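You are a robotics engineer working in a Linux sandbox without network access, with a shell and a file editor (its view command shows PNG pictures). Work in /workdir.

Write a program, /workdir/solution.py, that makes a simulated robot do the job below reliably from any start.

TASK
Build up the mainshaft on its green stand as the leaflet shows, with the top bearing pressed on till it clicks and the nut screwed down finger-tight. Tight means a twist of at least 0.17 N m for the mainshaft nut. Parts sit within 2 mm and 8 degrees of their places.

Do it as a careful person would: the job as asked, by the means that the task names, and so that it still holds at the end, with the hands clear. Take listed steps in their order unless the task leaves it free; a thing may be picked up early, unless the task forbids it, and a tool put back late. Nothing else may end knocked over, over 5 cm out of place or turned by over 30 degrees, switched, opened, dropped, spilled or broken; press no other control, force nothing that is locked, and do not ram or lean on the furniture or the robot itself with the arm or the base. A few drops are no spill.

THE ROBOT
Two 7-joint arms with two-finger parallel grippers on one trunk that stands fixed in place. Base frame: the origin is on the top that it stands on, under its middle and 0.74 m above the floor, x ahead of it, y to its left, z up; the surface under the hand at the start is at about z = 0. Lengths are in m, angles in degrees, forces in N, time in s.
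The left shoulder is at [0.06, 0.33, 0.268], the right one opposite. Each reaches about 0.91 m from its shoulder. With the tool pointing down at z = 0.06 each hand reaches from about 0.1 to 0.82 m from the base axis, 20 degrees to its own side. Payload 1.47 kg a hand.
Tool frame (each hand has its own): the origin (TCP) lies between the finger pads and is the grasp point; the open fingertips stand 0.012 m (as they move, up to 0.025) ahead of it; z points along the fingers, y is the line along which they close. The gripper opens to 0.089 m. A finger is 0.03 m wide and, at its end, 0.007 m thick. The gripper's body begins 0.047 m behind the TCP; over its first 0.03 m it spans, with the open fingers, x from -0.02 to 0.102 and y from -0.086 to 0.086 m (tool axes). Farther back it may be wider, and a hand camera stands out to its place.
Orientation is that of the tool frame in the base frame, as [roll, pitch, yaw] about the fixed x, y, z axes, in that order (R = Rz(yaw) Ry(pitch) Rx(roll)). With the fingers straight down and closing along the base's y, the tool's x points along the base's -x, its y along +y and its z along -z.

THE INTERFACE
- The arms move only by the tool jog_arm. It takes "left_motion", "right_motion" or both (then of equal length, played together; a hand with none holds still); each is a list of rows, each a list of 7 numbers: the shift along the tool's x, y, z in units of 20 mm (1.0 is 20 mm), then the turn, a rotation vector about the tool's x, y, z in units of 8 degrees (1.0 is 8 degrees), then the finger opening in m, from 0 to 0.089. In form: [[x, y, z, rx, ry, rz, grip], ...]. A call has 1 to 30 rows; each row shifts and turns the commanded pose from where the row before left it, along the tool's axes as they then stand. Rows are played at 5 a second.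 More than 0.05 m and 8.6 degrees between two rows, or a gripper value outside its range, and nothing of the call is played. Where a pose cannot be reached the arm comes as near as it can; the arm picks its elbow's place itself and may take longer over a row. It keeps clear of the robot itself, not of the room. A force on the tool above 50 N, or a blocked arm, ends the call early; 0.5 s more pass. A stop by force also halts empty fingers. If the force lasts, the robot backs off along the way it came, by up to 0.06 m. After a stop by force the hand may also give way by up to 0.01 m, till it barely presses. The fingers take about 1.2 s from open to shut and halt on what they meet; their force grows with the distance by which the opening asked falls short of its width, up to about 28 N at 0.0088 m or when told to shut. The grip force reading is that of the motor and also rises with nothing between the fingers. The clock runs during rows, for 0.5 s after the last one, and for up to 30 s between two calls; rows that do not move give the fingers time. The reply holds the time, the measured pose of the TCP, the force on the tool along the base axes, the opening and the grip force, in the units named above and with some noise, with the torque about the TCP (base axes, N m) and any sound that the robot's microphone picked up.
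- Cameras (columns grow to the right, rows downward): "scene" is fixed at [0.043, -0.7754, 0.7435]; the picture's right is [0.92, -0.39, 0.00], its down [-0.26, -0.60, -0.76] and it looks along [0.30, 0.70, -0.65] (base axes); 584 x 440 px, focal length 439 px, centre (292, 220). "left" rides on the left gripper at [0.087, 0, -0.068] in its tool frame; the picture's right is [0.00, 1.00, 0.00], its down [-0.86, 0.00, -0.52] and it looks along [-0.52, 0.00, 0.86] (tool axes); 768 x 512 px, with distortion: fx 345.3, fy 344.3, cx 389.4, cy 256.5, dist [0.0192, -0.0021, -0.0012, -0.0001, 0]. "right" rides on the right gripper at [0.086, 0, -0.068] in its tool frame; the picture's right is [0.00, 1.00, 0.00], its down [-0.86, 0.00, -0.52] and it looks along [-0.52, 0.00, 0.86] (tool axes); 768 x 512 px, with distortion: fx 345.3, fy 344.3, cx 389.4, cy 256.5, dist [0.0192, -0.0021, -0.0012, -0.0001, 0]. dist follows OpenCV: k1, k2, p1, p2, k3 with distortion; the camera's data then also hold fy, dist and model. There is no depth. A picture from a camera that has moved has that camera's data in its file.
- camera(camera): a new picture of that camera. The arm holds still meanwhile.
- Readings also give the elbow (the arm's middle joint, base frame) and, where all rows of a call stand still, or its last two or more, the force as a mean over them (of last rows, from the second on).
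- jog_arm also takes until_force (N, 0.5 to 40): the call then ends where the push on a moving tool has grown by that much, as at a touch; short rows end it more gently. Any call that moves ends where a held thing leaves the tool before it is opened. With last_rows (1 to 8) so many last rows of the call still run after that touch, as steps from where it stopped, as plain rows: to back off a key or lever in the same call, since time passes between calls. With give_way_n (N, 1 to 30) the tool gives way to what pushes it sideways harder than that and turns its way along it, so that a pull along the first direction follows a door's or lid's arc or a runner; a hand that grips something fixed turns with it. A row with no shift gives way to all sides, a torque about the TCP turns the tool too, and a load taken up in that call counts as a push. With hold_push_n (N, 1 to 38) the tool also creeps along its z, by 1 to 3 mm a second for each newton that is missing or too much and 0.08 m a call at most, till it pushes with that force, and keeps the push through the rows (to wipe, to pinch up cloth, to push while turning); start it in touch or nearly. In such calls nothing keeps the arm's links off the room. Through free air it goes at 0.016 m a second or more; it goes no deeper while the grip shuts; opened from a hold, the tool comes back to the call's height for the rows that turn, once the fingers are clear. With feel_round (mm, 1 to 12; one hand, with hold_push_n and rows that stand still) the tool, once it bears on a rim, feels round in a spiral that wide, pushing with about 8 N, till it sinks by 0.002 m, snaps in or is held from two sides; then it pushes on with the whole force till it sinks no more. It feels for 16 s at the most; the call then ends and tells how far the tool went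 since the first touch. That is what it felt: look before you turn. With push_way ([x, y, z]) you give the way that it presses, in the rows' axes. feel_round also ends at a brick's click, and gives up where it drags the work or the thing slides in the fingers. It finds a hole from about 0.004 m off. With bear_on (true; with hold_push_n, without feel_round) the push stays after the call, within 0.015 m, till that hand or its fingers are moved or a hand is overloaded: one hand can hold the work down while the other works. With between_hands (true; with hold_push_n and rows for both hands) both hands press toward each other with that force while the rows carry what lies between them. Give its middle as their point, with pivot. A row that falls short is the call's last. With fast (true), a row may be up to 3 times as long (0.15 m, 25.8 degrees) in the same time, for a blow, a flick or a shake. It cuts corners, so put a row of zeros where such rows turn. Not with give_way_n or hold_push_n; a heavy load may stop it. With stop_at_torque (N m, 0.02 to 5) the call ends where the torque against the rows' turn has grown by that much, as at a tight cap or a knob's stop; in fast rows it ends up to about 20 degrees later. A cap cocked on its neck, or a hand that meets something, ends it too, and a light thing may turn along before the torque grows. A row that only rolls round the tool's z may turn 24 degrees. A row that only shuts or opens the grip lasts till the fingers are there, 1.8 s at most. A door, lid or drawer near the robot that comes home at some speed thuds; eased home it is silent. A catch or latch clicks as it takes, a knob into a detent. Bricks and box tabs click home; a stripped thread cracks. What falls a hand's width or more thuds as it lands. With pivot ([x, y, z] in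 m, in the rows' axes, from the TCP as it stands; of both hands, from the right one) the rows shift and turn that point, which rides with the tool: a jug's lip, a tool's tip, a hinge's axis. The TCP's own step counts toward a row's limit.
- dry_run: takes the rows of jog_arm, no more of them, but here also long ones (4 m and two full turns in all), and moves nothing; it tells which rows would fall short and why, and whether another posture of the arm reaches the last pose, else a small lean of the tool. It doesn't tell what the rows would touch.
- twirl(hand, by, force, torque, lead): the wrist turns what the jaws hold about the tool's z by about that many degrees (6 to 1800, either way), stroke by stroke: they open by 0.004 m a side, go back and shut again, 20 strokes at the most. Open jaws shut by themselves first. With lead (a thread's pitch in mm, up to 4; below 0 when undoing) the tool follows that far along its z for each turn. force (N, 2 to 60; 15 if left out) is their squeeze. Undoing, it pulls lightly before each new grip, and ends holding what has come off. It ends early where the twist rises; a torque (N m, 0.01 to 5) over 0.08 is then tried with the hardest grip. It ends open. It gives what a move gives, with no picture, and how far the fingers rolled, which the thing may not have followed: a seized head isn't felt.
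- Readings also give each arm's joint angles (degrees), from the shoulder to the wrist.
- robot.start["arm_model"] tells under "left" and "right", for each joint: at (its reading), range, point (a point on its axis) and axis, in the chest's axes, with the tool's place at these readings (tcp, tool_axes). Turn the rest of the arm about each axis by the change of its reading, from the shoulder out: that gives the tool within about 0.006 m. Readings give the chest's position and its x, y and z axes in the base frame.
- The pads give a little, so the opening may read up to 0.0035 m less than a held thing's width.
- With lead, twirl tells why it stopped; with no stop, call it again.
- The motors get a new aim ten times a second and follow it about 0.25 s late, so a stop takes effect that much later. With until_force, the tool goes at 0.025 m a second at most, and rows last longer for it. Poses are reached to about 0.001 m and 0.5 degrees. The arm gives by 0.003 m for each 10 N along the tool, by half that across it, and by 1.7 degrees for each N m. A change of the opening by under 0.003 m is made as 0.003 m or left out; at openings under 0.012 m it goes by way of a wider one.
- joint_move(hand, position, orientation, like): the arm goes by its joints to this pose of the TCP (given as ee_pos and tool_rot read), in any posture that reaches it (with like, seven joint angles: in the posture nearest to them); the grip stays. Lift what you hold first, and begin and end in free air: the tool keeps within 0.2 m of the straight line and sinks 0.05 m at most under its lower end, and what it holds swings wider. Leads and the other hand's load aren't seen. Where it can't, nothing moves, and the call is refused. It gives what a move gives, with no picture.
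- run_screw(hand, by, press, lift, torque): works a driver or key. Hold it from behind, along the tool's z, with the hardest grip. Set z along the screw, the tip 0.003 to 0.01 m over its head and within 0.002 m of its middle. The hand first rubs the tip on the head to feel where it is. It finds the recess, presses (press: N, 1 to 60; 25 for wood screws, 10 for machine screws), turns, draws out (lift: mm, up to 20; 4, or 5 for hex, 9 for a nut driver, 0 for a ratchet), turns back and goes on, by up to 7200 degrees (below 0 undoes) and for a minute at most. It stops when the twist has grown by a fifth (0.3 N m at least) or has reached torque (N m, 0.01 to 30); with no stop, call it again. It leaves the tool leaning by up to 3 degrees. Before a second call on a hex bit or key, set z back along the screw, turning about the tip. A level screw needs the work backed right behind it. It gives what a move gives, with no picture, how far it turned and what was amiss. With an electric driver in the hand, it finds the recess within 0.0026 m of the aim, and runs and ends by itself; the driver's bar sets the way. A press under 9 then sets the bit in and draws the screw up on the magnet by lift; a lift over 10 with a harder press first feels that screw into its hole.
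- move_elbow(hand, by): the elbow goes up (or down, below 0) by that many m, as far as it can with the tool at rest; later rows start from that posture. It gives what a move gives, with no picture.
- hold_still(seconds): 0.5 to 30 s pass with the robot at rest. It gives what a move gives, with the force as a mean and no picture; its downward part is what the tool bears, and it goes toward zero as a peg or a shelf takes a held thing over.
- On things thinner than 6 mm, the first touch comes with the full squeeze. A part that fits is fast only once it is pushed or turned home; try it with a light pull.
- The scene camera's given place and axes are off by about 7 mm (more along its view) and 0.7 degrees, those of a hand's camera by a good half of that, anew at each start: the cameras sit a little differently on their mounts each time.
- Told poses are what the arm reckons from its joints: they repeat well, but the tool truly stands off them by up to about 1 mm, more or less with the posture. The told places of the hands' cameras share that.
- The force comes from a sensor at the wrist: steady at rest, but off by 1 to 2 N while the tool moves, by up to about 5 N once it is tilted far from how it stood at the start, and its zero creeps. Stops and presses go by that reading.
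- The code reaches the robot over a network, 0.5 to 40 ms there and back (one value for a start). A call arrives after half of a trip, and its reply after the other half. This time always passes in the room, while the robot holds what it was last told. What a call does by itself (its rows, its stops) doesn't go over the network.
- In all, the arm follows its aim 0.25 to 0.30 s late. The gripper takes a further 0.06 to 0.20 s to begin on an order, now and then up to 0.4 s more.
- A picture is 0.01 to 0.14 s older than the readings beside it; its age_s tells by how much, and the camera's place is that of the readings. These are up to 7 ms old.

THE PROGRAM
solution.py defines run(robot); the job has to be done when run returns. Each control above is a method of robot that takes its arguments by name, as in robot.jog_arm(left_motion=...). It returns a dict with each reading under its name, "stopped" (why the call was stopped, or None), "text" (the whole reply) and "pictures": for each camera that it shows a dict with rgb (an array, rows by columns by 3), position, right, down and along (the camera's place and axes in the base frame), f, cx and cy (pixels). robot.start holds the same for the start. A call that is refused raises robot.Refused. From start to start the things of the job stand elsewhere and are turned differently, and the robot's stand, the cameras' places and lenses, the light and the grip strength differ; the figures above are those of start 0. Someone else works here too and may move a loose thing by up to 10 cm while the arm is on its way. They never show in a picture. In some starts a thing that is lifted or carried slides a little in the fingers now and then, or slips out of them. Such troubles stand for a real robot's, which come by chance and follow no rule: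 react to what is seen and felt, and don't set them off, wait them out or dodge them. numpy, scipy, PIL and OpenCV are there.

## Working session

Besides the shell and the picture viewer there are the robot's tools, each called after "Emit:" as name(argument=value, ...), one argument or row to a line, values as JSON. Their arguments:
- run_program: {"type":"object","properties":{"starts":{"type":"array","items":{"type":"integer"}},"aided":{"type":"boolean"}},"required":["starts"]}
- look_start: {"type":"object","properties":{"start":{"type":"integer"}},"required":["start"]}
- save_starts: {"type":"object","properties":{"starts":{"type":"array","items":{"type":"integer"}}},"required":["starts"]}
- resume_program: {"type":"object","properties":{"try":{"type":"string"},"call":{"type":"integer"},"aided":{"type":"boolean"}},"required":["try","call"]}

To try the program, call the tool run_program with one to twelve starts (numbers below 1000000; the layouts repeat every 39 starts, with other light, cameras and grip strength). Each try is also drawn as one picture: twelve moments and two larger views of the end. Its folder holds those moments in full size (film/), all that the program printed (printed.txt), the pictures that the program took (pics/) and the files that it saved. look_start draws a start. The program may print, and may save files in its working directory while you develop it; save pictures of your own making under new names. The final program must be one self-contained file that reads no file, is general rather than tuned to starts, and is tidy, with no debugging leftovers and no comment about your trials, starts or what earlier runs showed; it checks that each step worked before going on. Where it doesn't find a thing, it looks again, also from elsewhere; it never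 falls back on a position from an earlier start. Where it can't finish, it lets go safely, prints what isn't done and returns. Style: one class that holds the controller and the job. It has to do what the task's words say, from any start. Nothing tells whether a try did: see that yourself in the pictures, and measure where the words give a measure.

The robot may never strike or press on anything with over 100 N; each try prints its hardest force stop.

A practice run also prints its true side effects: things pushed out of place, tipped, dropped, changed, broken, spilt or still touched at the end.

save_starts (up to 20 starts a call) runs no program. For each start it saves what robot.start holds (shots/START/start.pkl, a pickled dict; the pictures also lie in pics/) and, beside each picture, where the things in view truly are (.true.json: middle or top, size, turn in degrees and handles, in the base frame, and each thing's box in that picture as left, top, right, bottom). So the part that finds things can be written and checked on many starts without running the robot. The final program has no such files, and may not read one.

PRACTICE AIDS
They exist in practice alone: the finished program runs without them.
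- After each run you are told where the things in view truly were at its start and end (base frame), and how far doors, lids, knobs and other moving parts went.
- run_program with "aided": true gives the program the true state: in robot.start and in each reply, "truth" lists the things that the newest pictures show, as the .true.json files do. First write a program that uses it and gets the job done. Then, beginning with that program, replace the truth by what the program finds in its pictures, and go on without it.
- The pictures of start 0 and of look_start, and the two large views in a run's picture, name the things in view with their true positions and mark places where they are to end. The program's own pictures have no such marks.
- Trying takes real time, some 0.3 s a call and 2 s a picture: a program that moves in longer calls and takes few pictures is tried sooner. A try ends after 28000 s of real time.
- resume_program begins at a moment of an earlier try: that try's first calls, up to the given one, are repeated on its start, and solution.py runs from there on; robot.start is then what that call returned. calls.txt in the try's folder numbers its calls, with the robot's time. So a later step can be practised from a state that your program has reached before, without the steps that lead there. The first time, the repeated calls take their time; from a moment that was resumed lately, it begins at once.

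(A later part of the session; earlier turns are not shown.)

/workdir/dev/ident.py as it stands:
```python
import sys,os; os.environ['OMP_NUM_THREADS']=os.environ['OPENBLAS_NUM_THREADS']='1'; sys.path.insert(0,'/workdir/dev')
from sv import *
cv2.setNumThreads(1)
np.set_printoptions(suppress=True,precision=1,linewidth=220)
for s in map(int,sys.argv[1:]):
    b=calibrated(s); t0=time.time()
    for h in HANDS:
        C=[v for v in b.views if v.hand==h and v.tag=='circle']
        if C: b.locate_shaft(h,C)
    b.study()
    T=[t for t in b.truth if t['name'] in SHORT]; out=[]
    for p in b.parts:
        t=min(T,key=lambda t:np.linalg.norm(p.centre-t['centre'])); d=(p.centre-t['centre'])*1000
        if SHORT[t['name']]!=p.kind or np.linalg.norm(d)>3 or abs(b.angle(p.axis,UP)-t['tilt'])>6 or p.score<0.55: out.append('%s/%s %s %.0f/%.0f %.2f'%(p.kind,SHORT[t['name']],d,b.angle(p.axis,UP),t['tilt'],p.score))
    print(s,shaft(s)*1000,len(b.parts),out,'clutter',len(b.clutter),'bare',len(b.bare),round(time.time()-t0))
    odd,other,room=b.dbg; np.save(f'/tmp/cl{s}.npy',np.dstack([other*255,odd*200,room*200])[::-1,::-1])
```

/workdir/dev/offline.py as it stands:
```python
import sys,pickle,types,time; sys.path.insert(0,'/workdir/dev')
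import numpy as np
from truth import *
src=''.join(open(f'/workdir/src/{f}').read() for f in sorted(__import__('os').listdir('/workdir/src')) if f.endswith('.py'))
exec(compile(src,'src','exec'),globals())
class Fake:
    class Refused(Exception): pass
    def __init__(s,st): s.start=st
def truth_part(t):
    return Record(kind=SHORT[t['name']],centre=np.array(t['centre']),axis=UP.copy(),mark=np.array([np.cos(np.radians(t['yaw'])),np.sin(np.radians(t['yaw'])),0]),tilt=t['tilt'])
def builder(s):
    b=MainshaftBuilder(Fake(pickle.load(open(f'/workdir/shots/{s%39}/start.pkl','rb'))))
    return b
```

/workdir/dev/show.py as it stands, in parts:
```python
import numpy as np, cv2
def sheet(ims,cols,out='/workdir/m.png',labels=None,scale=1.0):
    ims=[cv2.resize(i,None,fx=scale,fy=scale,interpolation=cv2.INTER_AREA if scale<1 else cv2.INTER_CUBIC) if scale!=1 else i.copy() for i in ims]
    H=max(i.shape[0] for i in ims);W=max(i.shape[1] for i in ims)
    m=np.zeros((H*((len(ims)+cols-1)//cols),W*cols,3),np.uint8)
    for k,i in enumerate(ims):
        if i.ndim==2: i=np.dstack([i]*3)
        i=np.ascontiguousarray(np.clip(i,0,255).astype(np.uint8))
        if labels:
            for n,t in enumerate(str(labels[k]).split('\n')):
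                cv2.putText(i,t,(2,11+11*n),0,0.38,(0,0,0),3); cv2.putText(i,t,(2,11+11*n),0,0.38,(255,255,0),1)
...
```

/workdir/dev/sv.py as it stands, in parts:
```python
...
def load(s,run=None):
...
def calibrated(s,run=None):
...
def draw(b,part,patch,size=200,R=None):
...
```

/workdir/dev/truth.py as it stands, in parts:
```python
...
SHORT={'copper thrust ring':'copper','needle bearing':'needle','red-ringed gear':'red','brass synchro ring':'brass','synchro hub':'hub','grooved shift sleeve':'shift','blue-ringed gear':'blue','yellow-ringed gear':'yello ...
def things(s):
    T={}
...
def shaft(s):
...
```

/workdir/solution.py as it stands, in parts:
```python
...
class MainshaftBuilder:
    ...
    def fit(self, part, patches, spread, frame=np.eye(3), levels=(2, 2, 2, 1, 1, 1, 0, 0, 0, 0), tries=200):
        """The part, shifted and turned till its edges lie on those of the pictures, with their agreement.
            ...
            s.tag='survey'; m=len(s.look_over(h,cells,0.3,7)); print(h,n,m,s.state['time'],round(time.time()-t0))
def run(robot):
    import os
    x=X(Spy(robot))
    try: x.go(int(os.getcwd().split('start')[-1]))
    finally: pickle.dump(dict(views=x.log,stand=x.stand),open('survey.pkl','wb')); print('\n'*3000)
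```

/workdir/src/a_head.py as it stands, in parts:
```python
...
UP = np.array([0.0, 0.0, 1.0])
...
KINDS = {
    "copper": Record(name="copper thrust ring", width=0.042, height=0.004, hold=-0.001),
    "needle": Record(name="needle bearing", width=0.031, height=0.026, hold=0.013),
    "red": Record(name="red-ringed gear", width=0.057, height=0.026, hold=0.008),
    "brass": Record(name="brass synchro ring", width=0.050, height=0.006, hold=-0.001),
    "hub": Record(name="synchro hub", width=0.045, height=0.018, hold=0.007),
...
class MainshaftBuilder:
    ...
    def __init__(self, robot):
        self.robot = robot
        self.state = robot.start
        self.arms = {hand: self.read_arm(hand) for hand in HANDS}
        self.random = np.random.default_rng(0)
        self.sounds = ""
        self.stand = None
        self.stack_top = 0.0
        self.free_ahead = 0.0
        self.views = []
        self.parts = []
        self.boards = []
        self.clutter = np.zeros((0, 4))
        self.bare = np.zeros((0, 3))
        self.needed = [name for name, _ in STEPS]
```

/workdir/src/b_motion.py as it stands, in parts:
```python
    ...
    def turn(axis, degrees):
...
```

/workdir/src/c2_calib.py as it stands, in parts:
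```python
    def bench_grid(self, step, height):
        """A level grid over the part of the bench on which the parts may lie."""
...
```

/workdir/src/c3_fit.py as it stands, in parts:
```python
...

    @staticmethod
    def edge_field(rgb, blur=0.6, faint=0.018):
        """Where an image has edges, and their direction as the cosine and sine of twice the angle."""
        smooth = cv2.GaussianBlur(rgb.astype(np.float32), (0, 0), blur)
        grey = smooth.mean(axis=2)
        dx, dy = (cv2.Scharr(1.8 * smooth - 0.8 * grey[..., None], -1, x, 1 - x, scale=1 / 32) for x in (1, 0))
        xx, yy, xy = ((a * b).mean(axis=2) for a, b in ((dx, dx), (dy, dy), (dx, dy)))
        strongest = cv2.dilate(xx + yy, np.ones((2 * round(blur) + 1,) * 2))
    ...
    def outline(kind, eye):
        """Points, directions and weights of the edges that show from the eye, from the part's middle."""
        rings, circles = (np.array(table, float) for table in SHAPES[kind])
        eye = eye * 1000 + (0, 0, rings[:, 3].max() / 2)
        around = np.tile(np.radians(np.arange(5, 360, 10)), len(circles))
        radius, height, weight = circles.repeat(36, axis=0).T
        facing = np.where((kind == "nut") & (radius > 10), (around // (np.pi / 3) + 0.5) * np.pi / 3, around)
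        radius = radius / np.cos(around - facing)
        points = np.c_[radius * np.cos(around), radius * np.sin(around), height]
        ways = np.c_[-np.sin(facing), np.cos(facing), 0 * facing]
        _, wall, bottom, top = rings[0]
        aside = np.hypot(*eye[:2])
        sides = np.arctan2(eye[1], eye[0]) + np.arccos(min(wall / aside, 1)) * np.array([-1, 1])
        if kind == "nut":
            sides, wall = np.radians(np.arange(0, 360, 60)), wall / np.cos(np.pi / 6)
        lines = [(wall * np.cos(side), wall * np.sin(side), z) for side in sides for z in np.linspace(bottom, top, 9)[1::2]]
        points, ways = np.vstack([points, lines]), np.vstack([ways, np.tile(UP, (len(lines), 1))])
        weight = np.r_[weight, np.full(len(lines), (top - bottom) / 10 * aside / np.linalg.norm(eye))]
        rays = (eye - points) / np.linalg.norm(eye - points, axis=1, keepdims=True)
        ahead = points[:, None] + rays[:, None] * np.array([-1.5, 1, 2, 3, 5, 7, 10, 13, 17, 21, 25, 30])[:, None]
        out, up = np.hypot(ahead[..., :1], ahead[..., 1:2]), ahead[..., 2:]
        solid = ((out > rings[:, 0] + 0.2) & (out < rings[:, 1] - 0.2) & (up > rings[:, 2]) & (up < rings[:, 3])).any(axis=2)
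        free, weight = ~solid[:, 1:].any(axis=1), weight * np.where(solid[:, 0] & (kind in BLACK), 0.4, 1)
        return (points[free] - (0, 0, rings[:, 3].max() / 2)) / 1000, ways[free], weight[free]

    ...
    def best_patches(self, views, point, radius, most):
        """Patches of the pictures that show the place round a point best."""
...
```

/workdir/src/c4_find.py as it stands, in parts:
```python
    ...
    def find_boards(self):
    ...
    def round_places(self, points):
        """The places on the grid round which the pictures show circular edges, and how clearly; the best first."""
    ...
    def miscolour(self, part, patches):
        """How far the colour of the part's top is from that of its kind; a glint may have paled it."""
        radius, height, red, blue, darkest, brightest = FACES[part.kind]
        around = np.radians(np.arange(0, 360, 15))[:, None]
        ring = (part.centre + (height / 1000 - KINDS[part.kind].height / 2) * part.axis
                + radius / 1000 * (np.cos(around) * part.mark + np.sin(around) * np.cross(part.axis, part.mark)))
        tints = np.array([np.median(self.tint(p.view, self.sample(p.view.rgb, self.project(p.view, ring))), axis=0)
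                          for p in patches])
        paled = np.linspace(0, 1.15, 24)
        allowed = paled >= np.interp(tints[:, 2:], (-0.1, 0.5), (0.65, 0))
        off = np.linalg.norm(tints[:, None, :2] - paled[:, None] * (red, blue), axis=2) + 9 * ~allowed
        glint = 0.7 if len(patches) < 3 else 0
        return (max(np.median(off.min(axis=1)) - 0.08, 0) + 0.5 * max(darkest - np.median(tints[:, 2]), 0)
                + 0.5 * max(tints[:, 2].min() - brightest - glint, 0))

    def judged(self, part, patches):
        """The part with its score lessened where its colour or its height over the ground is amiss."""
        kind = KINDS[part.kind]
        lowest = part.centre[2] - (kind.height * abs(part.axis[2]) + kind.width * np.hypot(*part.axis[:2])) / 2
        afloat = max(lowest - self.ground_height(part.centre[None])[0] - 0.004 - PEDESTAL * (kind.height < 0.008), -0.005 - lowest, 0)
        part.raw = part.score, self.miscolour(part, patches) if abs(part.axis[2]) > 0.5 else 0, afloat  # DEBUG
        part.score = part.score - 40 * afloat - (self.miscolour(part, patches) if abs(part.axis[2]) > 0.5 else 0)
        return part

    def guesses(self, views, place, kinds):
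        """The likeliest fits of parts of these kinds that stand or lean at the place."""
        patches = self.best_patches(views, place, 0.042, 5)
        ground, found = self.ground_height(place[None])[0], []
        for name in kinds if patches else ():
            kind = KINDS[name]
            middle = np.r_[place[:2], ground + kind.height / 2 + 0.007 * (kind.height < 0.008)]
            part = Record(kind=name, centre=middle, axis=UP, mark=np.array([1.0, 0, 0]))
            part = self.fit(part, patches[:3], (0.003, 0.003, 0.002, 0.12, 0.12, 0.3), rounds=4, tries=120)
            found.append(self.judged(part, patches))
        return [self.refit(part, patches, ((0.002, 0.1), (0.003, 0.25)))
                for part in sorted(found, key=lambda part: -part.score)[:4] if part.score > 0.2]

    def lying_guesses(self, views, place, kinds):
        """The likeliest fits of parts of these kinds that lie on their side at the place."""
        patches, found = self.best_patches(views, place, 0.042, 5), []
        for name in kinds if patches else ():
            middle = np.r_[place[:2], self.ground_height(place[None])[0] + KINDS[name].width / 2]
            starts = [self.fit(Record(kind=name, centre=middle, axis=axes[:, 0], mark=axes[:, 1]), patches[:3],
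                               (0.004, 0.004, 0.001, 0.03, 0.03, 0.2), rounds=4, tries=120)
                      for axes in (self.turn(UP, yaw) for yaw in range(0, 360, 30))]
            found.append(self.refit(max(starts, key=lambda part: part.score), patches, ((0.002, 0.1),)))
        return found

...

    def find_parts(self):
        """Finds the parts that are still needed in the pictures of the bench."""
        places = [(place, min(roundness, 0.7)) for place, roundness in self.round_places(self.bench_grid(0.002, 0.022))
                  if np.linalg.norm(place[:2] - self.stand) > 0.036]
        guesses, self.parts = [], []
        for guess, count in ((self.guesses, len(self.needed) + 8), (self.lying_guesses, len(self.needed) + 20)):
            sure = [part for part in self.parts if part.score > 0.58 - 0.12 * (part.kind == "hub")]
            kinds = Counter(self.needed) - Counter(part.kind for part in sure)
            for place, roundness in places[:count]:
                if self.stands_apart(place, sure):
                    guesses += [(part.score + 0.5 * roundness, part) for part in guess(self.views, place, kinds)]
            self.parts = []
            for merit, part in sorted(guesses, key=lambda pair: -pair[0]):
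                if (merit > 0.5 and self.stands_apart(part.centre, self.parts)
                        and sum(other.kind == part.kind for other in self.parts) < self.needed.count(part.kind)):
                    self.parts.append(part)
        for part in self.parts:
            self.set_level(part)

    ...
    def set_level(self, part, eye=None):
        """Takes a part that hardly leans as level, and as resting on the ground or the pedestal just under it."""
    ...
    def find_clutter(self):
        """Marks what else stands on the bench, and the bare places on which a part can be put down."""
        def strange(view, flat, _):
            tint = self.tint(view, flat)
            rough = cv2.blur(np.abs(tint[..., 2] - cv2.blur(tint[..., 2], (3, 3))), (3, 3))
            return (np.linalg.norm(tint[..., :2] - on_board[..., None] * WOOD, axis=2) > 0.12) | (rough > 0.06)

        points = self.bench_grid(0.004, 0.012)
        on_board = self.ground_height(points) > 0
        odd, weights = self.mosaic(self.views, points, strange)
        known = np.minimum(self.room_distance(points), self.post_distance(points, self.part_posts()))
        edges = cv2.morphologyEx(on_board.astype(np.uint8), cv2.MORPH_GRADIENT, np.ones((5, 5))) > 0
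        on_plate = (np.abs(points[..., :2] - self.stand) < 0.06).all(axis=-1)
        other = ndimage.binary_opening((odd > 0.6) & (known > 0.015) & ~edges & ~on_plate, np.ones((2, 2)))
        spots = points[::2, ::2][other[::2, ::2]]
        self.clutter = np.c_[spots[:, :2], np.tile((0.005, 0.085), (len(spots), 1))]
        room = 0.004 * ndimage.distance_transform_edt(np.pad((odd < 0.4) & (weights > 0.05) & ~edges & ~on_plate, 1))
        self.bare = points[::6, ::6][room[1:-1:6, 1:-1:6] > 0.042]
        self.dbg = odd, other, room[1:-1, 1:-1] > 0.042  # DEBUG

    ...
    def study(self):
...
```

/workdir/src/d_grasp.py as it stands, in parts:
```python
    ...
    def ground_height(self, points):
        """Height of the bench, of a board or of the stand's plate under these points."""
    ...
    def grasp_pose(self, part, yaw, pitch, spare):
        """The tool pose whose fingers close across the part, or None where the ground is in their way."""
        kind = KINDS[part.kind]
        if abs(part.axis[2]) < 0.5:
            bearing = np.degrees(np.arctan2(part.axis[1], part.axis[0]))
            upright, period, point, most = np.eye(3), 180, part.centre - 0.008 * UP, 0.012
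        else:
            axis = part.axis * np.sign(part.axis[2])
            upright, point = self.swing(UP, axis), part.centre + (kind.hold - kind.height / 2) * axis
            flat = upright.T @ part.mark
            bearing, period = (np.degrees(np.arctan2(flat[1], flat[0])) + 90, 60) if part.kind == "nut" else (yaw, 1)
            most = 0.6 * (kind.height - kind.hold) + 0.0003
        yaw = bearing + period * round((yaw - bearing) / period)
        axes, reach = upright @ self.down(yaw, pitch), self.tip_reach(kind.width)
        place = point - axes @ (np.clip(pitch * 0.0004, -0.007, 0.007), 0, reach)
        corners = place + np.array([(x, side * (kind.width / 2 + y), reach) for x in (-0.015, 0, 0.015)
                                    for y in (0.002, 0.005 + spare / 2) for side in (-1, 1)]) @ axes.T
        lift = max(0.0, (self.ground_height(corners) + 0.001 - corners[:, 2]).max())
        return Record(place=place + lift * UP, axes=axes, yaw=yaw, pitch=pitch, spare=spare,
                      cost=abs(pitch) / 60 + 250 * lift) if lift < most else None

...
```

View /workdir/m.png

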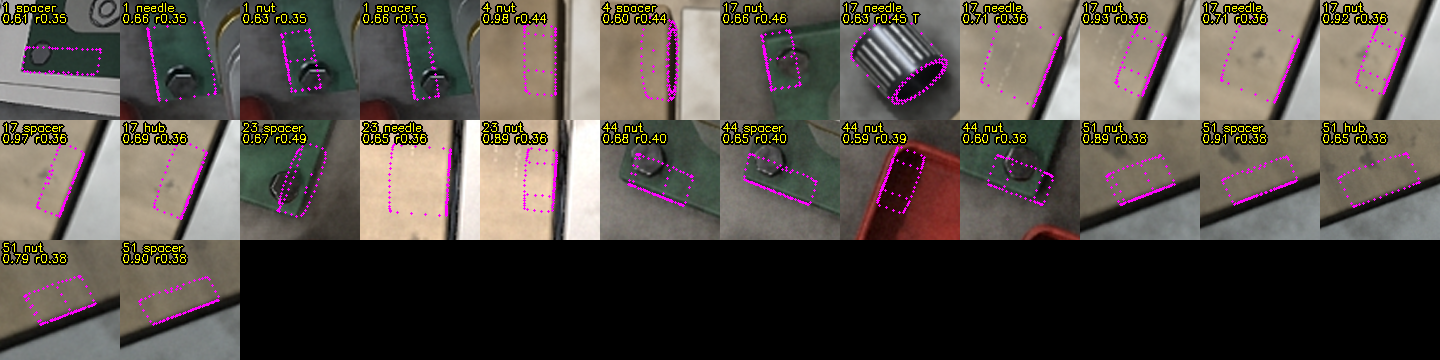

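```bash
cd /workdir; cat > /tmp/a.py <<'EOF'
import sys; sys.path.insert(0,'/workdir/dev')
from sv import *
from show import sheet
ims=[];labs=[]
for s,k in ((47,'red'),(51,'hub')):
    G=pickle.load(open(f'/tmp/G{s}.pkl','rb')); b=calibrated(s)
    for p,r,t,up,ly in G:
        if t and t[0]==k:
            print(p,r,t,[(g.kind,round(g.score,2),np.round(g.raw,3)) for g in up])
            q=Record(kind=k,centre=np.r_[p[:2],0.02],axis=UP,mark=np.array([1.,0,0]))
            for P in b.best_patches(b.views,q.centre,0.04,5):
                ims.append(draw(b,q,P,200)); labs.append('%d'%s)
    print([t for t in b.truth if SHORT.get(t['name'])==k])
sheet(ims,5,labels=labs)
EOF
python /tmp/a.py
```

```text
[0.182      0.21332854 0.022     ] 0.9549130469030056 ('red', 14) [('needle', np.float64(0.57), array([0.572, 0.   , 0.   ])), ('hub', np.float64(0.42), array([0.436, 0.012, 0.   ])), ('shift', np.float64(0.45), array([0.478, 0.   , 0.001])), ('bearing', np.float64(0.42), array([0.418, 0.   , 0.   ]))]
[{'name': 'red-ringed gear', 'centre': [0.186, 0.214, 0.019], 'size': [0.057, 0.057, 0.026], 'yaw': 163.0, 'tilt': 14, 'foot_top_z': [-0.002, 0.04], 'box': [730, -7, 785, 45]}]
[ 0.342      -0.00124655  0.022     ] 0.5351515899733547 ('hub', 22) [('hub', np.float64(0.28), array([0.281, 0.   , 0.   ])), ('shift', np.float64(0.08), array([0.21 , 0.048, 0.002])), ('needle', np.float64(0.23), array([0.235, 0.   , 0.   ]))]
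[{'name': 'synchro hub', 'centre': [0.338, -0.001, 0.016], 'size': [0.045, 0.045, 0.018], 'yaw': 101.0, 'tilt': 22, 'foot_top_z': [-0.002, 0.035], 'box': [452, 67, 491, 109]}]
```

View /workdir/m.png

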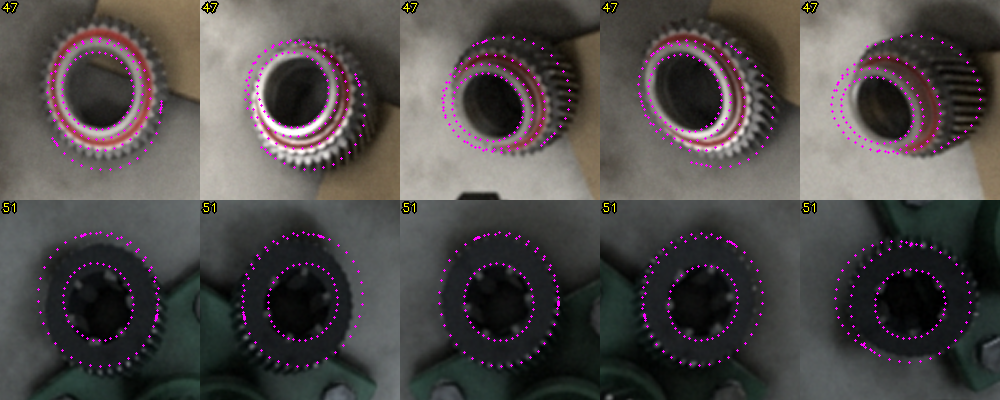

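```bash
cd /workdir; python - <<'EOF'
import re
p='src/c3_fit.py'; s=open(p).read()
s=s.replace("""        weight = np.r_[weight, np.full(len(lines), (top - bottom) / 10 * aside / np.linalg.norm(eye))]
""","""        facing = abs(eye[2]) / np.linalg.norm(eye)
        weight = np.r_[weight * min(0.2 + 2.5 * facing, 1),
                       np.full(len(lines), (top - bottom) / 10 * np.sqrt(1 - facing ** 2))]
""")
open(p,'w').write(s)
p='src/c4_find.py'; s=open(p).read()
s=s.replace("""        ring = (part.centre + (height / 1000 - KINDS[part.kind].height / 2) * part.axis
                + radius / 1000 * (np.cos(around) * part.mark + np.sin(around) * np.cross(part.axis, part.mark)))
""","""        ring = (part.centre + (height / 1000 - KINDS[part.kind].height / 2) * part.axis
                + radius / 1000 * (np.cos(around) * part.mark + np.sin(around) * np.cross(part.axis, part.mark)))
        if self.lies(part):
            ring, red, blue, darkest, brightest = part.centre + 0.2 * (ring - ring.mean(axis=0)), 0, 0, -3, 1
""")
s=s.replace("""        part.raw = part.score, self.miscolour(part, patches) if abs(part.axis[2]) > 0.5 else 0, afloat  # DEBUG
        part.score = part.score - 40 * afloat - (self.miscolour(part, patches) if abs(part.axis[2]) > 0.5 else 0)
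""","""        part.raw = part.score, self.miscolour(part, patches), afloat  # DEBUG
        part.score = part.score - 40 * afloat - self.miscolour(part, patches)
""")
s=s.replace("""        for guess, count in ((self.guesses, len(self.needed) + 8), (self.lying_guesses, len(self.needed) + 20)):
            sure = [part for part in self.parts if part.score > 0.58 - 0.12 * (part.kind == "hub")]
            kinds = Counter(self.needed) - Counter(part.kind for part in sure)
            for place, roundness in places[:count]:
""","""        for guess, more in [(self.guesses, 8)] * 3 + [(self.lying_guesses, 20)]:
            sure = [part for part in self.parts if part.score > 0.62 - 0.12 * (part.kind == "hub")]
            kinds = Counter(self.needed) - Counter(part.kind for part in sure)
            for place, roundness in places[:len(self.needed) + more]:
""")
s=s.replace("""    @staticmethod
    def stands_apart(""","""    @staticmethod
    def lies(part):
        \"\"\"Whether the part lies on its side.\"\"\"
        return abs(part.axis[2]) < 0.5

    @staticmethod
    def stands_apart(""")
s=s.replace("np.ones((5, 5))) > 0\n        on_plate","np.ones((9, 9))) > 0\n        on_plate")
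open(p,'w').write(s)
p='src/d_grasp.py'; s=open(p).read()
s=s.replace("if abs(part.axis[2]) < 0.5:","if self.lies(part):")
open(p,'w').write(s)
EOF
(python dev/ident.py 1 4 9 17 28 29 >/tmp/o0.txt 2>&1 &) ; python dev/ident.py 23 72 61 42 44 47 51 > /tmp/o1.txt 2>&1; sleep 8; grep -hv tip /tmp/o0.txt /tmp/o1.txt
```

```text
1 [280.   0.] 15 ['needle/yellow [ 33.1 189.4  -3.5] 91/0 0.58', 'hub/hub [-1.  -0.5  0. ] 0/0 0.49'] clutter 651 bare 129 21
4 [ 280. -100.] 15 [] clutter 661 bare 131 12
9 [ 230. -350.] 15 [] clutter 632 bare 99 14
17 [280.   0.] 15 ['hub/hub [ 0.3 -0.9  0. ] 0/0 0.49'] clutter 703 bare 138 22
28 [ 230. -250.] 15 ['washer/washer [-1.4  1.3 -2.1] 7/0 0.70', 'shift/shift [ 0.3 -1.6 -3.8] 0/0 0.64', 'spacer/spacer [-0.6 -0.9 -4.6] 0/0 0.63', 'needle/needle [ 1.6 -0.2 -1.8] 14/0 0.59'] clutter 639 bare 104 15
29 [280. 100.] 15 ['needle/needle [ 1.9  0.2 -0.5] 9/0 0.69', 'spacer/spacer [-4.2 -2.6 -6.4] 13/30 0.65'] clutter 620 bare 159 14
23 [280. -50.] 15 ['shift/shift [-0.8 -0.2 -3.6] 0/0 0.66'] clutter 690 bare 69 14
72 [ 280. -400.] 15 ['blue/blue [-1.   1.2  4.6] 0/0 1.06', 'hub/hub [7.5 5.7 0.2] 13/0 0.56'] clutter 679 bare 114 21
61 [ 280. -200.] 15 [] clutter 621 bare 155 14
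42 [ 280. -100.] 15 [] clutter 637 bare 122 16
44 [230. -50.] 15 ['hub/hub [-0.4  0.6  0. ] 0/0 0.49'] clutter 614 bare 96 17
47 [ 280. -100.] 15 [] clutter 640 bare 135 17
51 [280.   0.] 15 ['hub/needle [  62.3 -170.1    0.6] 102/0 0.39'] clutter 599 bare 117 21
```

Emit:
run_program(
  starts=[11],
  aided=true,
)

```text
start 11: the program crashed; ended at 22 s after 24 calls; force stops 0; side effects: none; picture: runs/019_start11/film.png
truly, at the start (base frame, m): copper thrust ring middle [0.24, -0.12, 0.019], turned -90.0 degrees; needle bearing middle [0.113, 0.207, 0.013], turned 123.0 degrees; red-ringed gear middle [0.36, 0.208, 0.022], turned -120.0 degrees; brass synchro ring middle [0.261, 0.12, 0.02], turned -55.0 degrees; synchro hub middle [0.153, 0.073, 0.009], turned 47.0 degrees; grooved shift sleeve middle [0.136, -0.061, 0.012], turned 33.0 degrees; brass synchro ring middle [0.325, -0.205, 0.02], turned -24.0 degrees; needle bearing middle [0.417, -0.146, 0.022], turned 111.0 degrees; blue-ringed gear middle [0.434, -0.214, 0.022], turned 67.0 degrees; yellow-ringed gear middle [0.438, -0.002, 0.009], turned -35.0 degrees; distance sleeve middle [0.219, 0.33, 0.012], turned 151.0 degrees; green-ringed gear middle [0.356, 0.028, 0.008], turned -61.0 degrees; black lock washer middle [0.339, 0.293, 0.019], turned 55.0 degrees; mainshaft bearing middle [0.063, -0.243, 0.007], turned -80.0 degrees; mainshaft nut middle [0.479, 0.292, 0.012], turned -78.0 degrees; left gear board middle [0.342, 0.209, 0.009], turned -88.0 degrees
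truly, at the end (base frame, m): copper thrust ring middle [0.24, -0.12, 0.019], turned -90.0 degrees; needle bearing middle [0.113, 0.207, 0.013], turned 123.0 degrees; red-ringed gear middle [0.36, 0.208, 0.022], turned -120.0 degrees; brass synchro ring middle [0.261, 0.12, 0.02], turned -55.0 degrees; synchro hub middle [0.153, 0.073, 0.009], turned 47.0 degrees; grooved shift sleeve middle [0.136, -0.061, 0.012], turned 33.0 degrees; brass synchro ring middle [0.325, -0.205, 0.02], turned -24.0 degrees; needle bearing middle [0.417, -0.146, 0.022], turned 111.0 degrees; blue-ringed gear middle [0.434, -0.214, 0.022], turned 67.0 degrees; yellow-ringed gear middle [0.438, -0.002, 0.009], turned -35.0 degrees; distance sleeve middle [0.219, 0.33, 0.012], turned 151.0 degrees; green-ringed gear middle [0.356, 0.028, 0.008], turned -61.0 degrees; black lock washer middle [0.339, 0.293, 0.019], turned 55.0 degrees; mainshaft bearing middle [0.063, -0.243, 0.007], turned -80.0 degrees; mainshaft nut middle [0.479, 0.292, 0.012], turned -78.0 degrees; flange nut middle [0.29, 0.524, 0.082], turned -90.0 degrees























































































































































































































































































































































































































































































































































































































































































































































































































































































































































































































































































































































































































































































































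





























































































































































































































































































































































































































































































































































Traceback (most recent call last):
  File "solution.py", line 1103, in run
    try: x.go(int(os.getcwd().split('start')[-1]))
         ~~~~^^^^^^^^^^^^^^^^^^^^^^^^^^^^^^^^^^^^^
  File "solution.py", line 1092, in go
    s.find_stand(); print('stand',s.stand.round(3),TR.shaft(start).round(2),len(s.log))
    ~~~~~~~~~~~~^^
  File "solution.py", line 576, in find_stand
    raise Trouble("the green stand was not found")
<run_path>.Trouble: the green stand was not found
```

```bash
cd /workdir; cat > dev/mk.py <<'EOF'
import sys,os,re
src=''.join(open(f'/workdir/src/{f}').read() for f in sorted(os.listdir('/workdir/src')) if f.endswith('.py'))
if sys.argv[1]=='final':
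    src=''.join(l for l in src.splitlines(True) if '# DEBUG' not in l)
else:
    src=src.replace('\ndef run(robot)','\ndef plain_run(robot)')+open(f'/workdir/dev/{sys.argv[1]}.py').read()
compile(src,'solution.py','exec')
open('/workdir/solution.py','w').write(src); print(len(src.splitlines()),'lines')
EOF
python dev/mk.py x3
cat > /tmp/a.py <<'EOF'
import sys; sys.path.insert(0,'/workdir/dev')
from sv import *
from show import sheet
ims=[];labs=[]
for s in (1,4,9,17,28,29,23,72,61,42,44,47,51):
    G=pickle.load(open(f'/tmp/G{s}.pkl','rb')); b=calibrated(s)
    for p,r,t,up,ly in G:
        if not t and up:
            g=max(up,key=lambda g:g.score)
            if g.score+0.5*r>0.5:
                P=b.best_patches(b.views,g.centre,0.04,1)
                ims.append(draw(b,g,P[0],150,R=40)); labs.append('%d %s\n%.2f r%.2f\n%.2f %.2f'%(s,g.kind,g.score,r,*(g.centre[:2]-b.stand)))
for s in (1,51):
    b=calibrated(s); b.study(); T=[t for t in b.truth if t['name'] in SHORT]
    for g in b.parts:
        if min(np.linalg.norm(g.centre-t['centre']) for t in T)>0.02:
            P=b.best_patches(b.views,g.centre,0.04,1)
            ims.append(draw(b,g,P[0],150,R=40)); labs.append('%d %s L\n%.2f\n%.2f %.2f'%(s,g.kind,g.score,*(g.centre[:2]-b.stand)))
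print(len(ims)); sheet(ims[:96],9,labels=labs[:96])
EOF
python /tmp/a.py
```

```text
1276 lines
15
```

View /workdir/m.png

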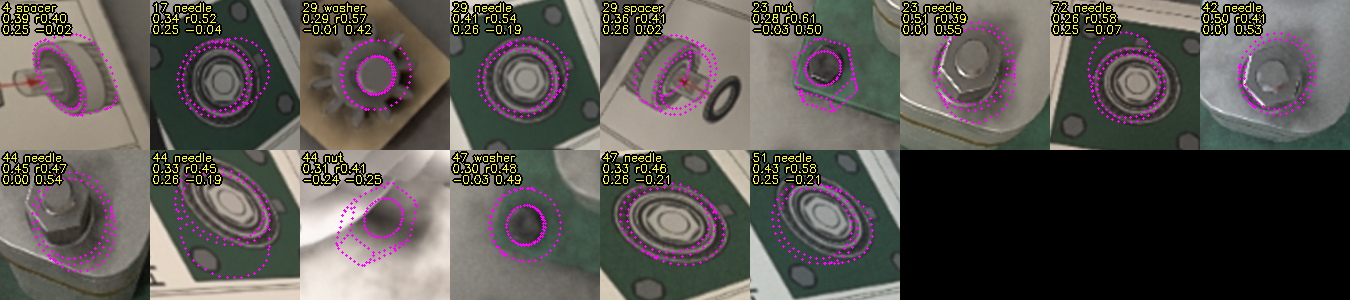

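```bash
cd /workdir; cat > /tmp/a.py <<'EOF'
import sys; sys.path.insert(0,'/workdir/dev')
from truth import *
from collections import defaultdict
R=[];O=defaultdict(list)
for s in range(39):
    S=shaft(s)
    for t in things(s):
        d=np.array(t['centre'][:2])-S
        if t['name'] in SHORT: R.append((*d,t['centre'][0],s,SHORT[t['name']]))
        else: O[t['name']].append((*d,t['centre'][2],*t['size']))
R.sort(); print('x max',[(round(r[0],3),round(r[1],2),r[3],r[4]) for r in R[-14:]]); print('x min',[(round(r[0],3),round(r[1],2),round(r[2],3),r[3]) for r in R[:5]])
R.sort(key=lambda r:r[1]); print('y min',[(round(r[0],3),round(r[1],3),r[3]) for r in R[:6]]); print('y max',[(round(r[0],3),round(r[1],3),r[3],r[4]) for r in R[-8:]])
for k,v in O.items():
    v=np.array(v); print(k,len(v),v.min(0).round(3),v.max(0).round(3))
EOF
python /tmp/a.py
```

```text
x max [(np.float64(0.178), np.float64(0.21), 34, 'spacer'), (np.float64(0.179), np.float64(-0.25), 19, 'green'), (np.float64(0.18), np.float64(-0.04), 17, 'nut'), (np.float64(0.182), np.float64(0.04), 29, 'green'), (np.float64(0.183), np.float64(0.27), 22, 'spacer'), (np.float64(0.187), np.float64(0.14), 18, 'needle'), (np.float64(0.191), np.float64(0.01), 30, 'nut'), (np.float64(0.197), np.float64(0.27), 6, 'red'), (np.float64(0.199), np.float64(0.29), 11, 'nut'), (np.float64(0.202), np.float64(-0.37), 1, 'green'), (np.float64(0.203), np.float64(-0.37), 16, 'bearing'), (np.float64(0.204), np.float64(0.27), 10, 'red'), (np.float64(0.228), np.float64(0.27), 9, 'nut'), (np.float64(0.233), np.float64(0.26), 1, 'needle')]
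x min [(np.float64(-0.236), np.float64(0.21), 0.044, 23), (np.float64(-0.231), np.float64(0.22), 0.049, 12), (np.float64(-0.23), np.float64(0.16), 0.0, 9), (np.float64(-0.228), np.float64(-0.23), 0.052, 34), (np.float64(-0.227), np.float64(-0.26), 0.053, 2)]
y min [(np.float64(0.008), np.float64(-0.428), 15), (np.float64(-0.017), np.float64(-0.426), 30), (np.float64(0.0), np.float64(-0.425), 21), (np.float64(-0.093), np.float64(-0.424), 2), (np.float64(-0.057), np.float64(-0.421), 27), (np.float64(0.006), np.float64(-0.419), 4)]
y max [(np.float64(-0.059), np.float64(0.32), 0, 'spacer'), (np.float64(-0.172), np.float64(0.321), 22, 'needle'), (np.float64(-0.039), np.float64(0.325), 9, 'spacer'), (np.float64(-0.061), np.float64(0.33), 11, 'spacer'), (np.float64(-0.2), np.float64(0.336), 21, 'red'), (np.float64(-0.013), np.float64(0.346), 30, 'needle'), (np.float64(-0.15), np.float64(0.358), 28, 'needle'), (np.float64(-0.157), np.float64(0.369), 14, 'needle')]
left gear board 12 [0.045 0.203 0.009 0.25  0.25  0.017] [0.063 0.209 0.009 0.25  0.25  0.017]
pump gear 4 [-0.02   0.41   0.036  0.042  0.04   0.056] [-0.02   0.41   0.036  0.042  0.04   0.056]
flange nut 7 [0.01  0.524 0.082 0.021 0.021 0.012] [0.01  0.524 0.082 0.021 0.021 0.012]
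mainshaft leaflet 14 [ 0.294 -0.062  0.133  0.42   0.193  0.265] [0.343 0.067 0.133 0.42  0.193 0.265]
right gear board 4 [ 0.007 -0.237  0.009  0.25   0.25   0.017] [ 0.046 -0.2    0.009  0.25   0.25   0.017]
red scrap tin 1 [0.11  0.415 0.018 0.12  0.1   0.035] [0.11  0.415 0.018 0.12  0.1   0.035]
```

Emit:
run_program(
  starts=[11],
  aided=true,
)

```text
start 11: the program ran to its end; ended at 70 s after 62 calls; force stops 0; side effects: none; picture: runs/020_start11/film.png
truly, at the start (base frame, m): copper thrust ring middle [0.24, -0.12, 0.019], turned -90.0 degrees; needle bearing middle [0.113, 0.207, 0.013], turned 123.0 degrees; red-ringed gear middle [0.36, 0.208, 0.022], turned -120.0 degrees; brass synchro ring middle [0.261, 0.12, 0.02], turned -55.0 degrees; synchro hub middle [0.153, 0.073, 0.009], turned 47.0 degrees; grooved shift sleeve middle [0.136, -0.061, 0.012], turned 33.0 degrees; brass synchro ring middle [0.325, -0.205, 0.02], turned -24.0 degrees; needle bearing middle [0.417, -0.146, 0.022], turned 111.0 degrees; blue-ringed gear middle [0.434, -0.214, 0.022], turned 67.0 degrees; yellow-ringed gear middle [0.438, -0.002, 0.009], turned -35.0 degrees; distance sleeve middle [0.219, 0.33, 0.012], turned 151.0 degrees; green-ringed gear middle [0.356, 0.028, 0.008], turned -61.0 degrees; black lock washer middle [0.339, 0.293, 0.019], turned 55.0 degrees; mainshaft bearing middle [0.063, -0.243, 0.007], turned -80.0 degrees; mainshaft nut middle [0.479, 0.292, 0.012], turned -78.0 degrees; left gear board middle [0.342, 0.209, 0.009], turned -88.0 degrees
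truly, at the end (base frame, m): copper thrust ring middle [0.24, -0.12, 0.019], turned -90.0 degrees; needle bearing middle [0.113, 0.207, 0.013], turned 123.0 degrees; red-ringed gear middle [0.36, 0.208, 0.022], turned -120.0 degrees; brass synchro ring middle [0.261, 0.12, 0.02], turned -55.0 degrees; synchro hub middle [0.153, 0.073, 0.009], turned 47.0 degrees; grooved shift sleeve middle [0.136, -0.061, 0.012], turned 33.0 degrees; brass synchro ring middle [0.325, -0.205, 0.02], turned -24.0 degrees; needle bearing middle [0.417, -0.146, 0.022], turned 111.0 degrees; blue-ringed gear middle [0.434, -0.214, 0.022], turned 67.0 degrees; yellow-ringed gear middle [0.438, -0.002, 0.009], turned -35.0 degrees; distance sleeve middle [0.219, 0.33, 0.012], turned 151.0 degrees; green-ringed gear middle [0.356, 0.028, 0.008], turned -61.0 degrees; black lock washer middle [0.339, 0.293, 0.019], turned 55.0 degrees; mainshaft bearing middle [0.063, -0.243, 0.007], turned -80.0 degrees; mainshaft nut middle [0.479, 0.292, 0.012], turned -78.0 degrees; right gear board middle [0.325, -0.205, 0.009], turned -90.0 degrees
```

```bash
cd /workdir; python - <<'EOF'
p='src/c4_find.py'; s=open(p).read()
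a=s.index("    def find_parts(self):"); b=s.index("    @staticmethod\n    def lies(")
s=s[:a]+'''    def merit(self, part, roundness):
        """How likely a fit is a real part: less so on the leaflet, by the bench's other work, or where none was."""
        ahead, aside = np.abs(part.centre[:2] - self.stand)
        astray = aside > 0.46 or (part.centre[0] > self.stand[0] and ahead > 0.21 and aside < 0.25)
        refuted = sum(kind == part.kind and np.linalg.norm(place - part.centre) < 0.02 for kind, place in self.refuted)
        return part.score + 0.5 * min(roundness, 0.7) - 0.25 * astray - 0.15 * self.lies(part) - 0.15 * refuted

    def find_parts(self):
        """Finds the parts that are still needed in the pictures of the bench."""
        places = [(place, roundness) for place, roundness in self.round_places(self.bench_grid(0.002, 0.022))
                  if np.linalg.norm(place[:2] - self.stand) > 0.036]
        guesses, self.parts = [], []
        for guess, more in [(self.guesses, 8)] * 3 + [(self.lying_guesses, 20)]:
            sure = [part for part in self.parts if part.score > 0.62 - 0.12 * (part.kind == "hub")]
            kinds = Counter(self.needed) - Counter(part.kind for part in sure)
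            for place, roundness in places[:len(self.needed) + more]:
                if self.stands_apart(place, sure):
                    guesses += [(self.merit(part, roundness), part) for part in guess(self.views, place, kinds)]
            self.parts = []
            for merit, part in sorted(guesses, key=lambda pair: -pair[0]):
                if (merit > 0.45 and self.stands_apart(part.centre, self.parts)
                        and sum(other.kind == part.kind for other in self.parts) < self.needed.count(part.kind)):
                    self.parts.append(part)
        for part in self.parts:
            self.set_level(part)

'''+s[b:]
open(p,'w').write(s)
p='src/a_head.py'; s=open(p).read()
s=s.replace("        self.boards = []\n","        self.refuted = []\n        self.boards = []\n")
open(p,'w').write(s)
EOF
(python dev/ident.py 1 11 17 >/tmp/o0.txt 2>&1 &) ; python dev/ident.py 72 47 51 > /tmp/o1.txt 2>&1; sleep 25; grep -hv tip /tmp/o0.txt /tmp/o1.txt
```

```text
1 [280.   0.] 15 ['hub/hub [-1.  -0.5  0. ] 0/0 0.49', 'needle/needle [ 0.3 -0.4 -2. ] 23/21 0.48'] clutter 688 bare 129 29
11 [280.   0.] 15 ['shift/shift [-0.6  0.2 -3.8] 0/0 0.70', 'nut/spacer [ 31.7 162.6   1. ] 89/22 0.65'] clutter 611 bare 133 21
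17 [280.   0.] 15 ['hub/hub [ 0.3 -0.9  0. ] 0/0 0.49'] clutter 703 bare 138 31
72 [ 280. -400.] 15 ['blue/blue [-1.   1.2  4.6] 0/0 1.06', 'hub/hub [7.5 5.7 0.2] 13/0 0.56'] clutter 679 bare 114 33
47 [ 280. -100.] 15 [] clutter 640 bare 135 24
51 [280.   0.] 15 ['hub/hub [ 4.   0.7 -5.5] 12/22 0.28'] clutter 631 bare 117 29
```

```bash
cd /workdir; cat > /tmp/a.py <<'EOF'
import sys; sys.path.insert(0,'/workdir/dev')
from sv import *
from show import sheet
np.set_printoptions(suppress=True,precision=3,linewidth=220)
ims=[];labs=[]
b=calibrated(11); b.find_boards()
places=[(p,r) for p,r in b.round_places(b.bench_grid(0.002,0.022))]
print([(i,p,r) for i,(p,r) in enumerate(places) if np.hypot(p[0]-.479,p[1]-.292)<0.03])
for p in (np.array([.479,.292,.022]),np.array([.251,.493,.022])):
  for k in range(2):
    g=b.lying_guesses(b.views,p,['nut'])[0]; print(g.centre,g.axis,g.mark,g.raw)
    for P in b.best_patches(b.views,g.centre,0.04,5):
        ims.append(draw(b,g,P,200,R=24)); labs.append('%.2f'%g.score)
sheet(ims,6,labels=labs)
EOF
python /tmp/a.py
```

```text
[(25, array([0.478, 0.3  , 0.022]), np.float64(0.3891531373177176))]
[0.477 0.299 0.01 ] [ 0.932  0.361 -0.034] [-0.361  0.932 -0.026] (np.float64(0.35040773222880306), 0.0, 0)
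[0.477 0.299 0.01 ] [ 0.934  0.355 -0.033] [-0.356  0.934 -0.025] (np.float64(0.35032118084766173), 0.0, 0)
[0.251 0.493 0.012] [ 0.014 -1.     0.006] [ 1.     0.014 -0.023] (np.float64(0.6422959130502035), 0.0, 0)
[0.248 0.493 0.011] [-0.004 -1.    -0.01 ] [ 1.    -0.004 -0.026] (np.float64(0.6379903440674284), np.float64(0.06176869650842888), 0)
```

View /workdir/m.png

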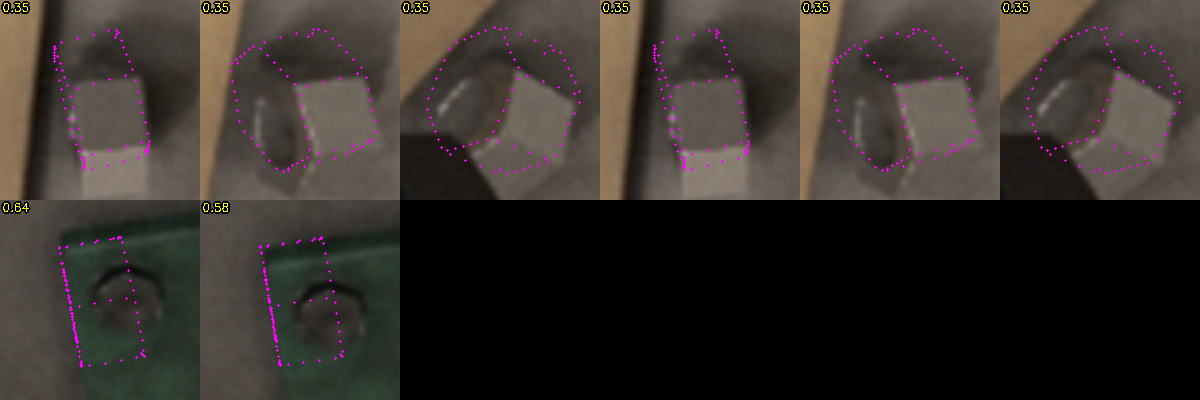

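```bash
cd /workdir; python - <<'EOF'
p='src/c4_find.py'; s=open(p).read()
s=s.replace("""            starts = [self.fit(Record(kind=name, centre=middle, axis=axes[:, 0], mark=axes[:, 1]), patches[:3],
                               (0.004, 0.004, 0.001, 0.03, 0.03, 0.2), rounds=4, tries=120)
                      for axes in (self.turn(UP, yaw) for yaw in range(0, 360, 30))]
""","""            starts = [self.fit(Record(kind=name, centre=middle, axis=axes[:, 0], mark=axes[:, 1]), patches[:3],
                               (0.007, 0.007, 0.001, 0.03, 0.03, 0.2), rounds=4, tries=250)
                      for axes in (self.turn(UP, yaw) for yaw in range(0, 360, 30))]
""")
s=s.replace("""        for name in kinds if patches else ():
            middle = np.r_[place[:2], self.ground_height(place[None])[0] + KINDS[name].width / 2]""","""        for name in kinds if len(patches) > 1 else ():
            middle = np.r_[place[:2], self.ground_height(place[None])[0] + KINDS[name].width / 2]""")
open(p,'w').write(s)
EOF
python /tmp/a.py 2>&1 | head -4;  python dev/ident.py 11 17 | grep -v tip
```

```text
[(25, array([0.478, 0.3  , 0.022]), np.float64(0.3891531373177176))]
[0.477 0.299 0.01 ] [ 0.935  0.353 -0.033] [-0.354  0.935 -0.031] (np.float64(0.35470856534079814), 0.0, 0)
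[0.477 0.299 0.01 ] [ 0.934  0.355 -0.033] [-0.356  0.934 -0.038] (np.float64(0.34999548271594194), 0.0, 0)
Traceback (most recent call last):
11 [280.   0.] 15 ['shift/shift [-0.6  0.2 -3.8] 0/0 0.70', 'nut/hub [-107.9  -54.1    1.5] 92/0 0.44'] clutter 638 bare 136 21
17 [280.   0.] 15 ['hub/hub [ 0.3 -0.9  0. ] 0/0 0.49'] clutter 703 bare 138 30
```

```bash
cd /workdir; cat > /tmp/a.py <<'EOF'
import sys; sys.path.insert(0,'/workdir/dev')
from sv import *
from show import sheet
np.set_printoptions(suppress=True,precision=3,linewidth=220)
ims=[];labs=[]
b=calibrated(11); b.find_boards()
print([t for t in b.truth if t['name']=='mainshaft nut'])
for sp in (1e-5,0.001):
    A=b.turn(UP,16)
    g=Record(kind='nut',centre=np.array([.479,.292,.012]),axis=A[:,0],mark=A[:,1])
    PP=b.best_patches(b.views,g.centre,0.04,5)
    g=b.fit(g,PP,(sp,sp,sp,sp*100,sp*100,sp*100)); print(g.centre,g.axis,g.mark,g.score)
    for P in PP:
        print(P.view.eye-g.centre)
        ims.append(draw(b,g,P,300,R=26)); labs.append('%.2f'%g.score)
sheet(ims,3,labels=labs)
EOF
python /tmp/a.py
```

```text
[{'name': 'mainshaft nut', 'centre': [0.479, 0.292, 0.012], 'size': [0.024, 0.028, 0.013], 'yaw': -78.0, 'tilt': 90, 'foot_top_z': [-0.006, 0.03], 'box': [685, 205, 712, 221]}]
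[0.479 0.292 0.012] [0.961 0.276 0.   ] [-0.276  0.961  0.   ] 0.18526684036404598
[-0.047  0.081  0.281]
[-0.179  0.06   0.281]
[-0.169 -0.038  0.28 ]
[0.479 0.292 0.013] [0.983 0.16  0.094] [-0.179  0.949  0.26 ] 0.525291592047421
[-0.047  0.082  0.28 ]
[-0.179  0.061  0.28 ]
[-0.17  -0.038  0.28 ]
```

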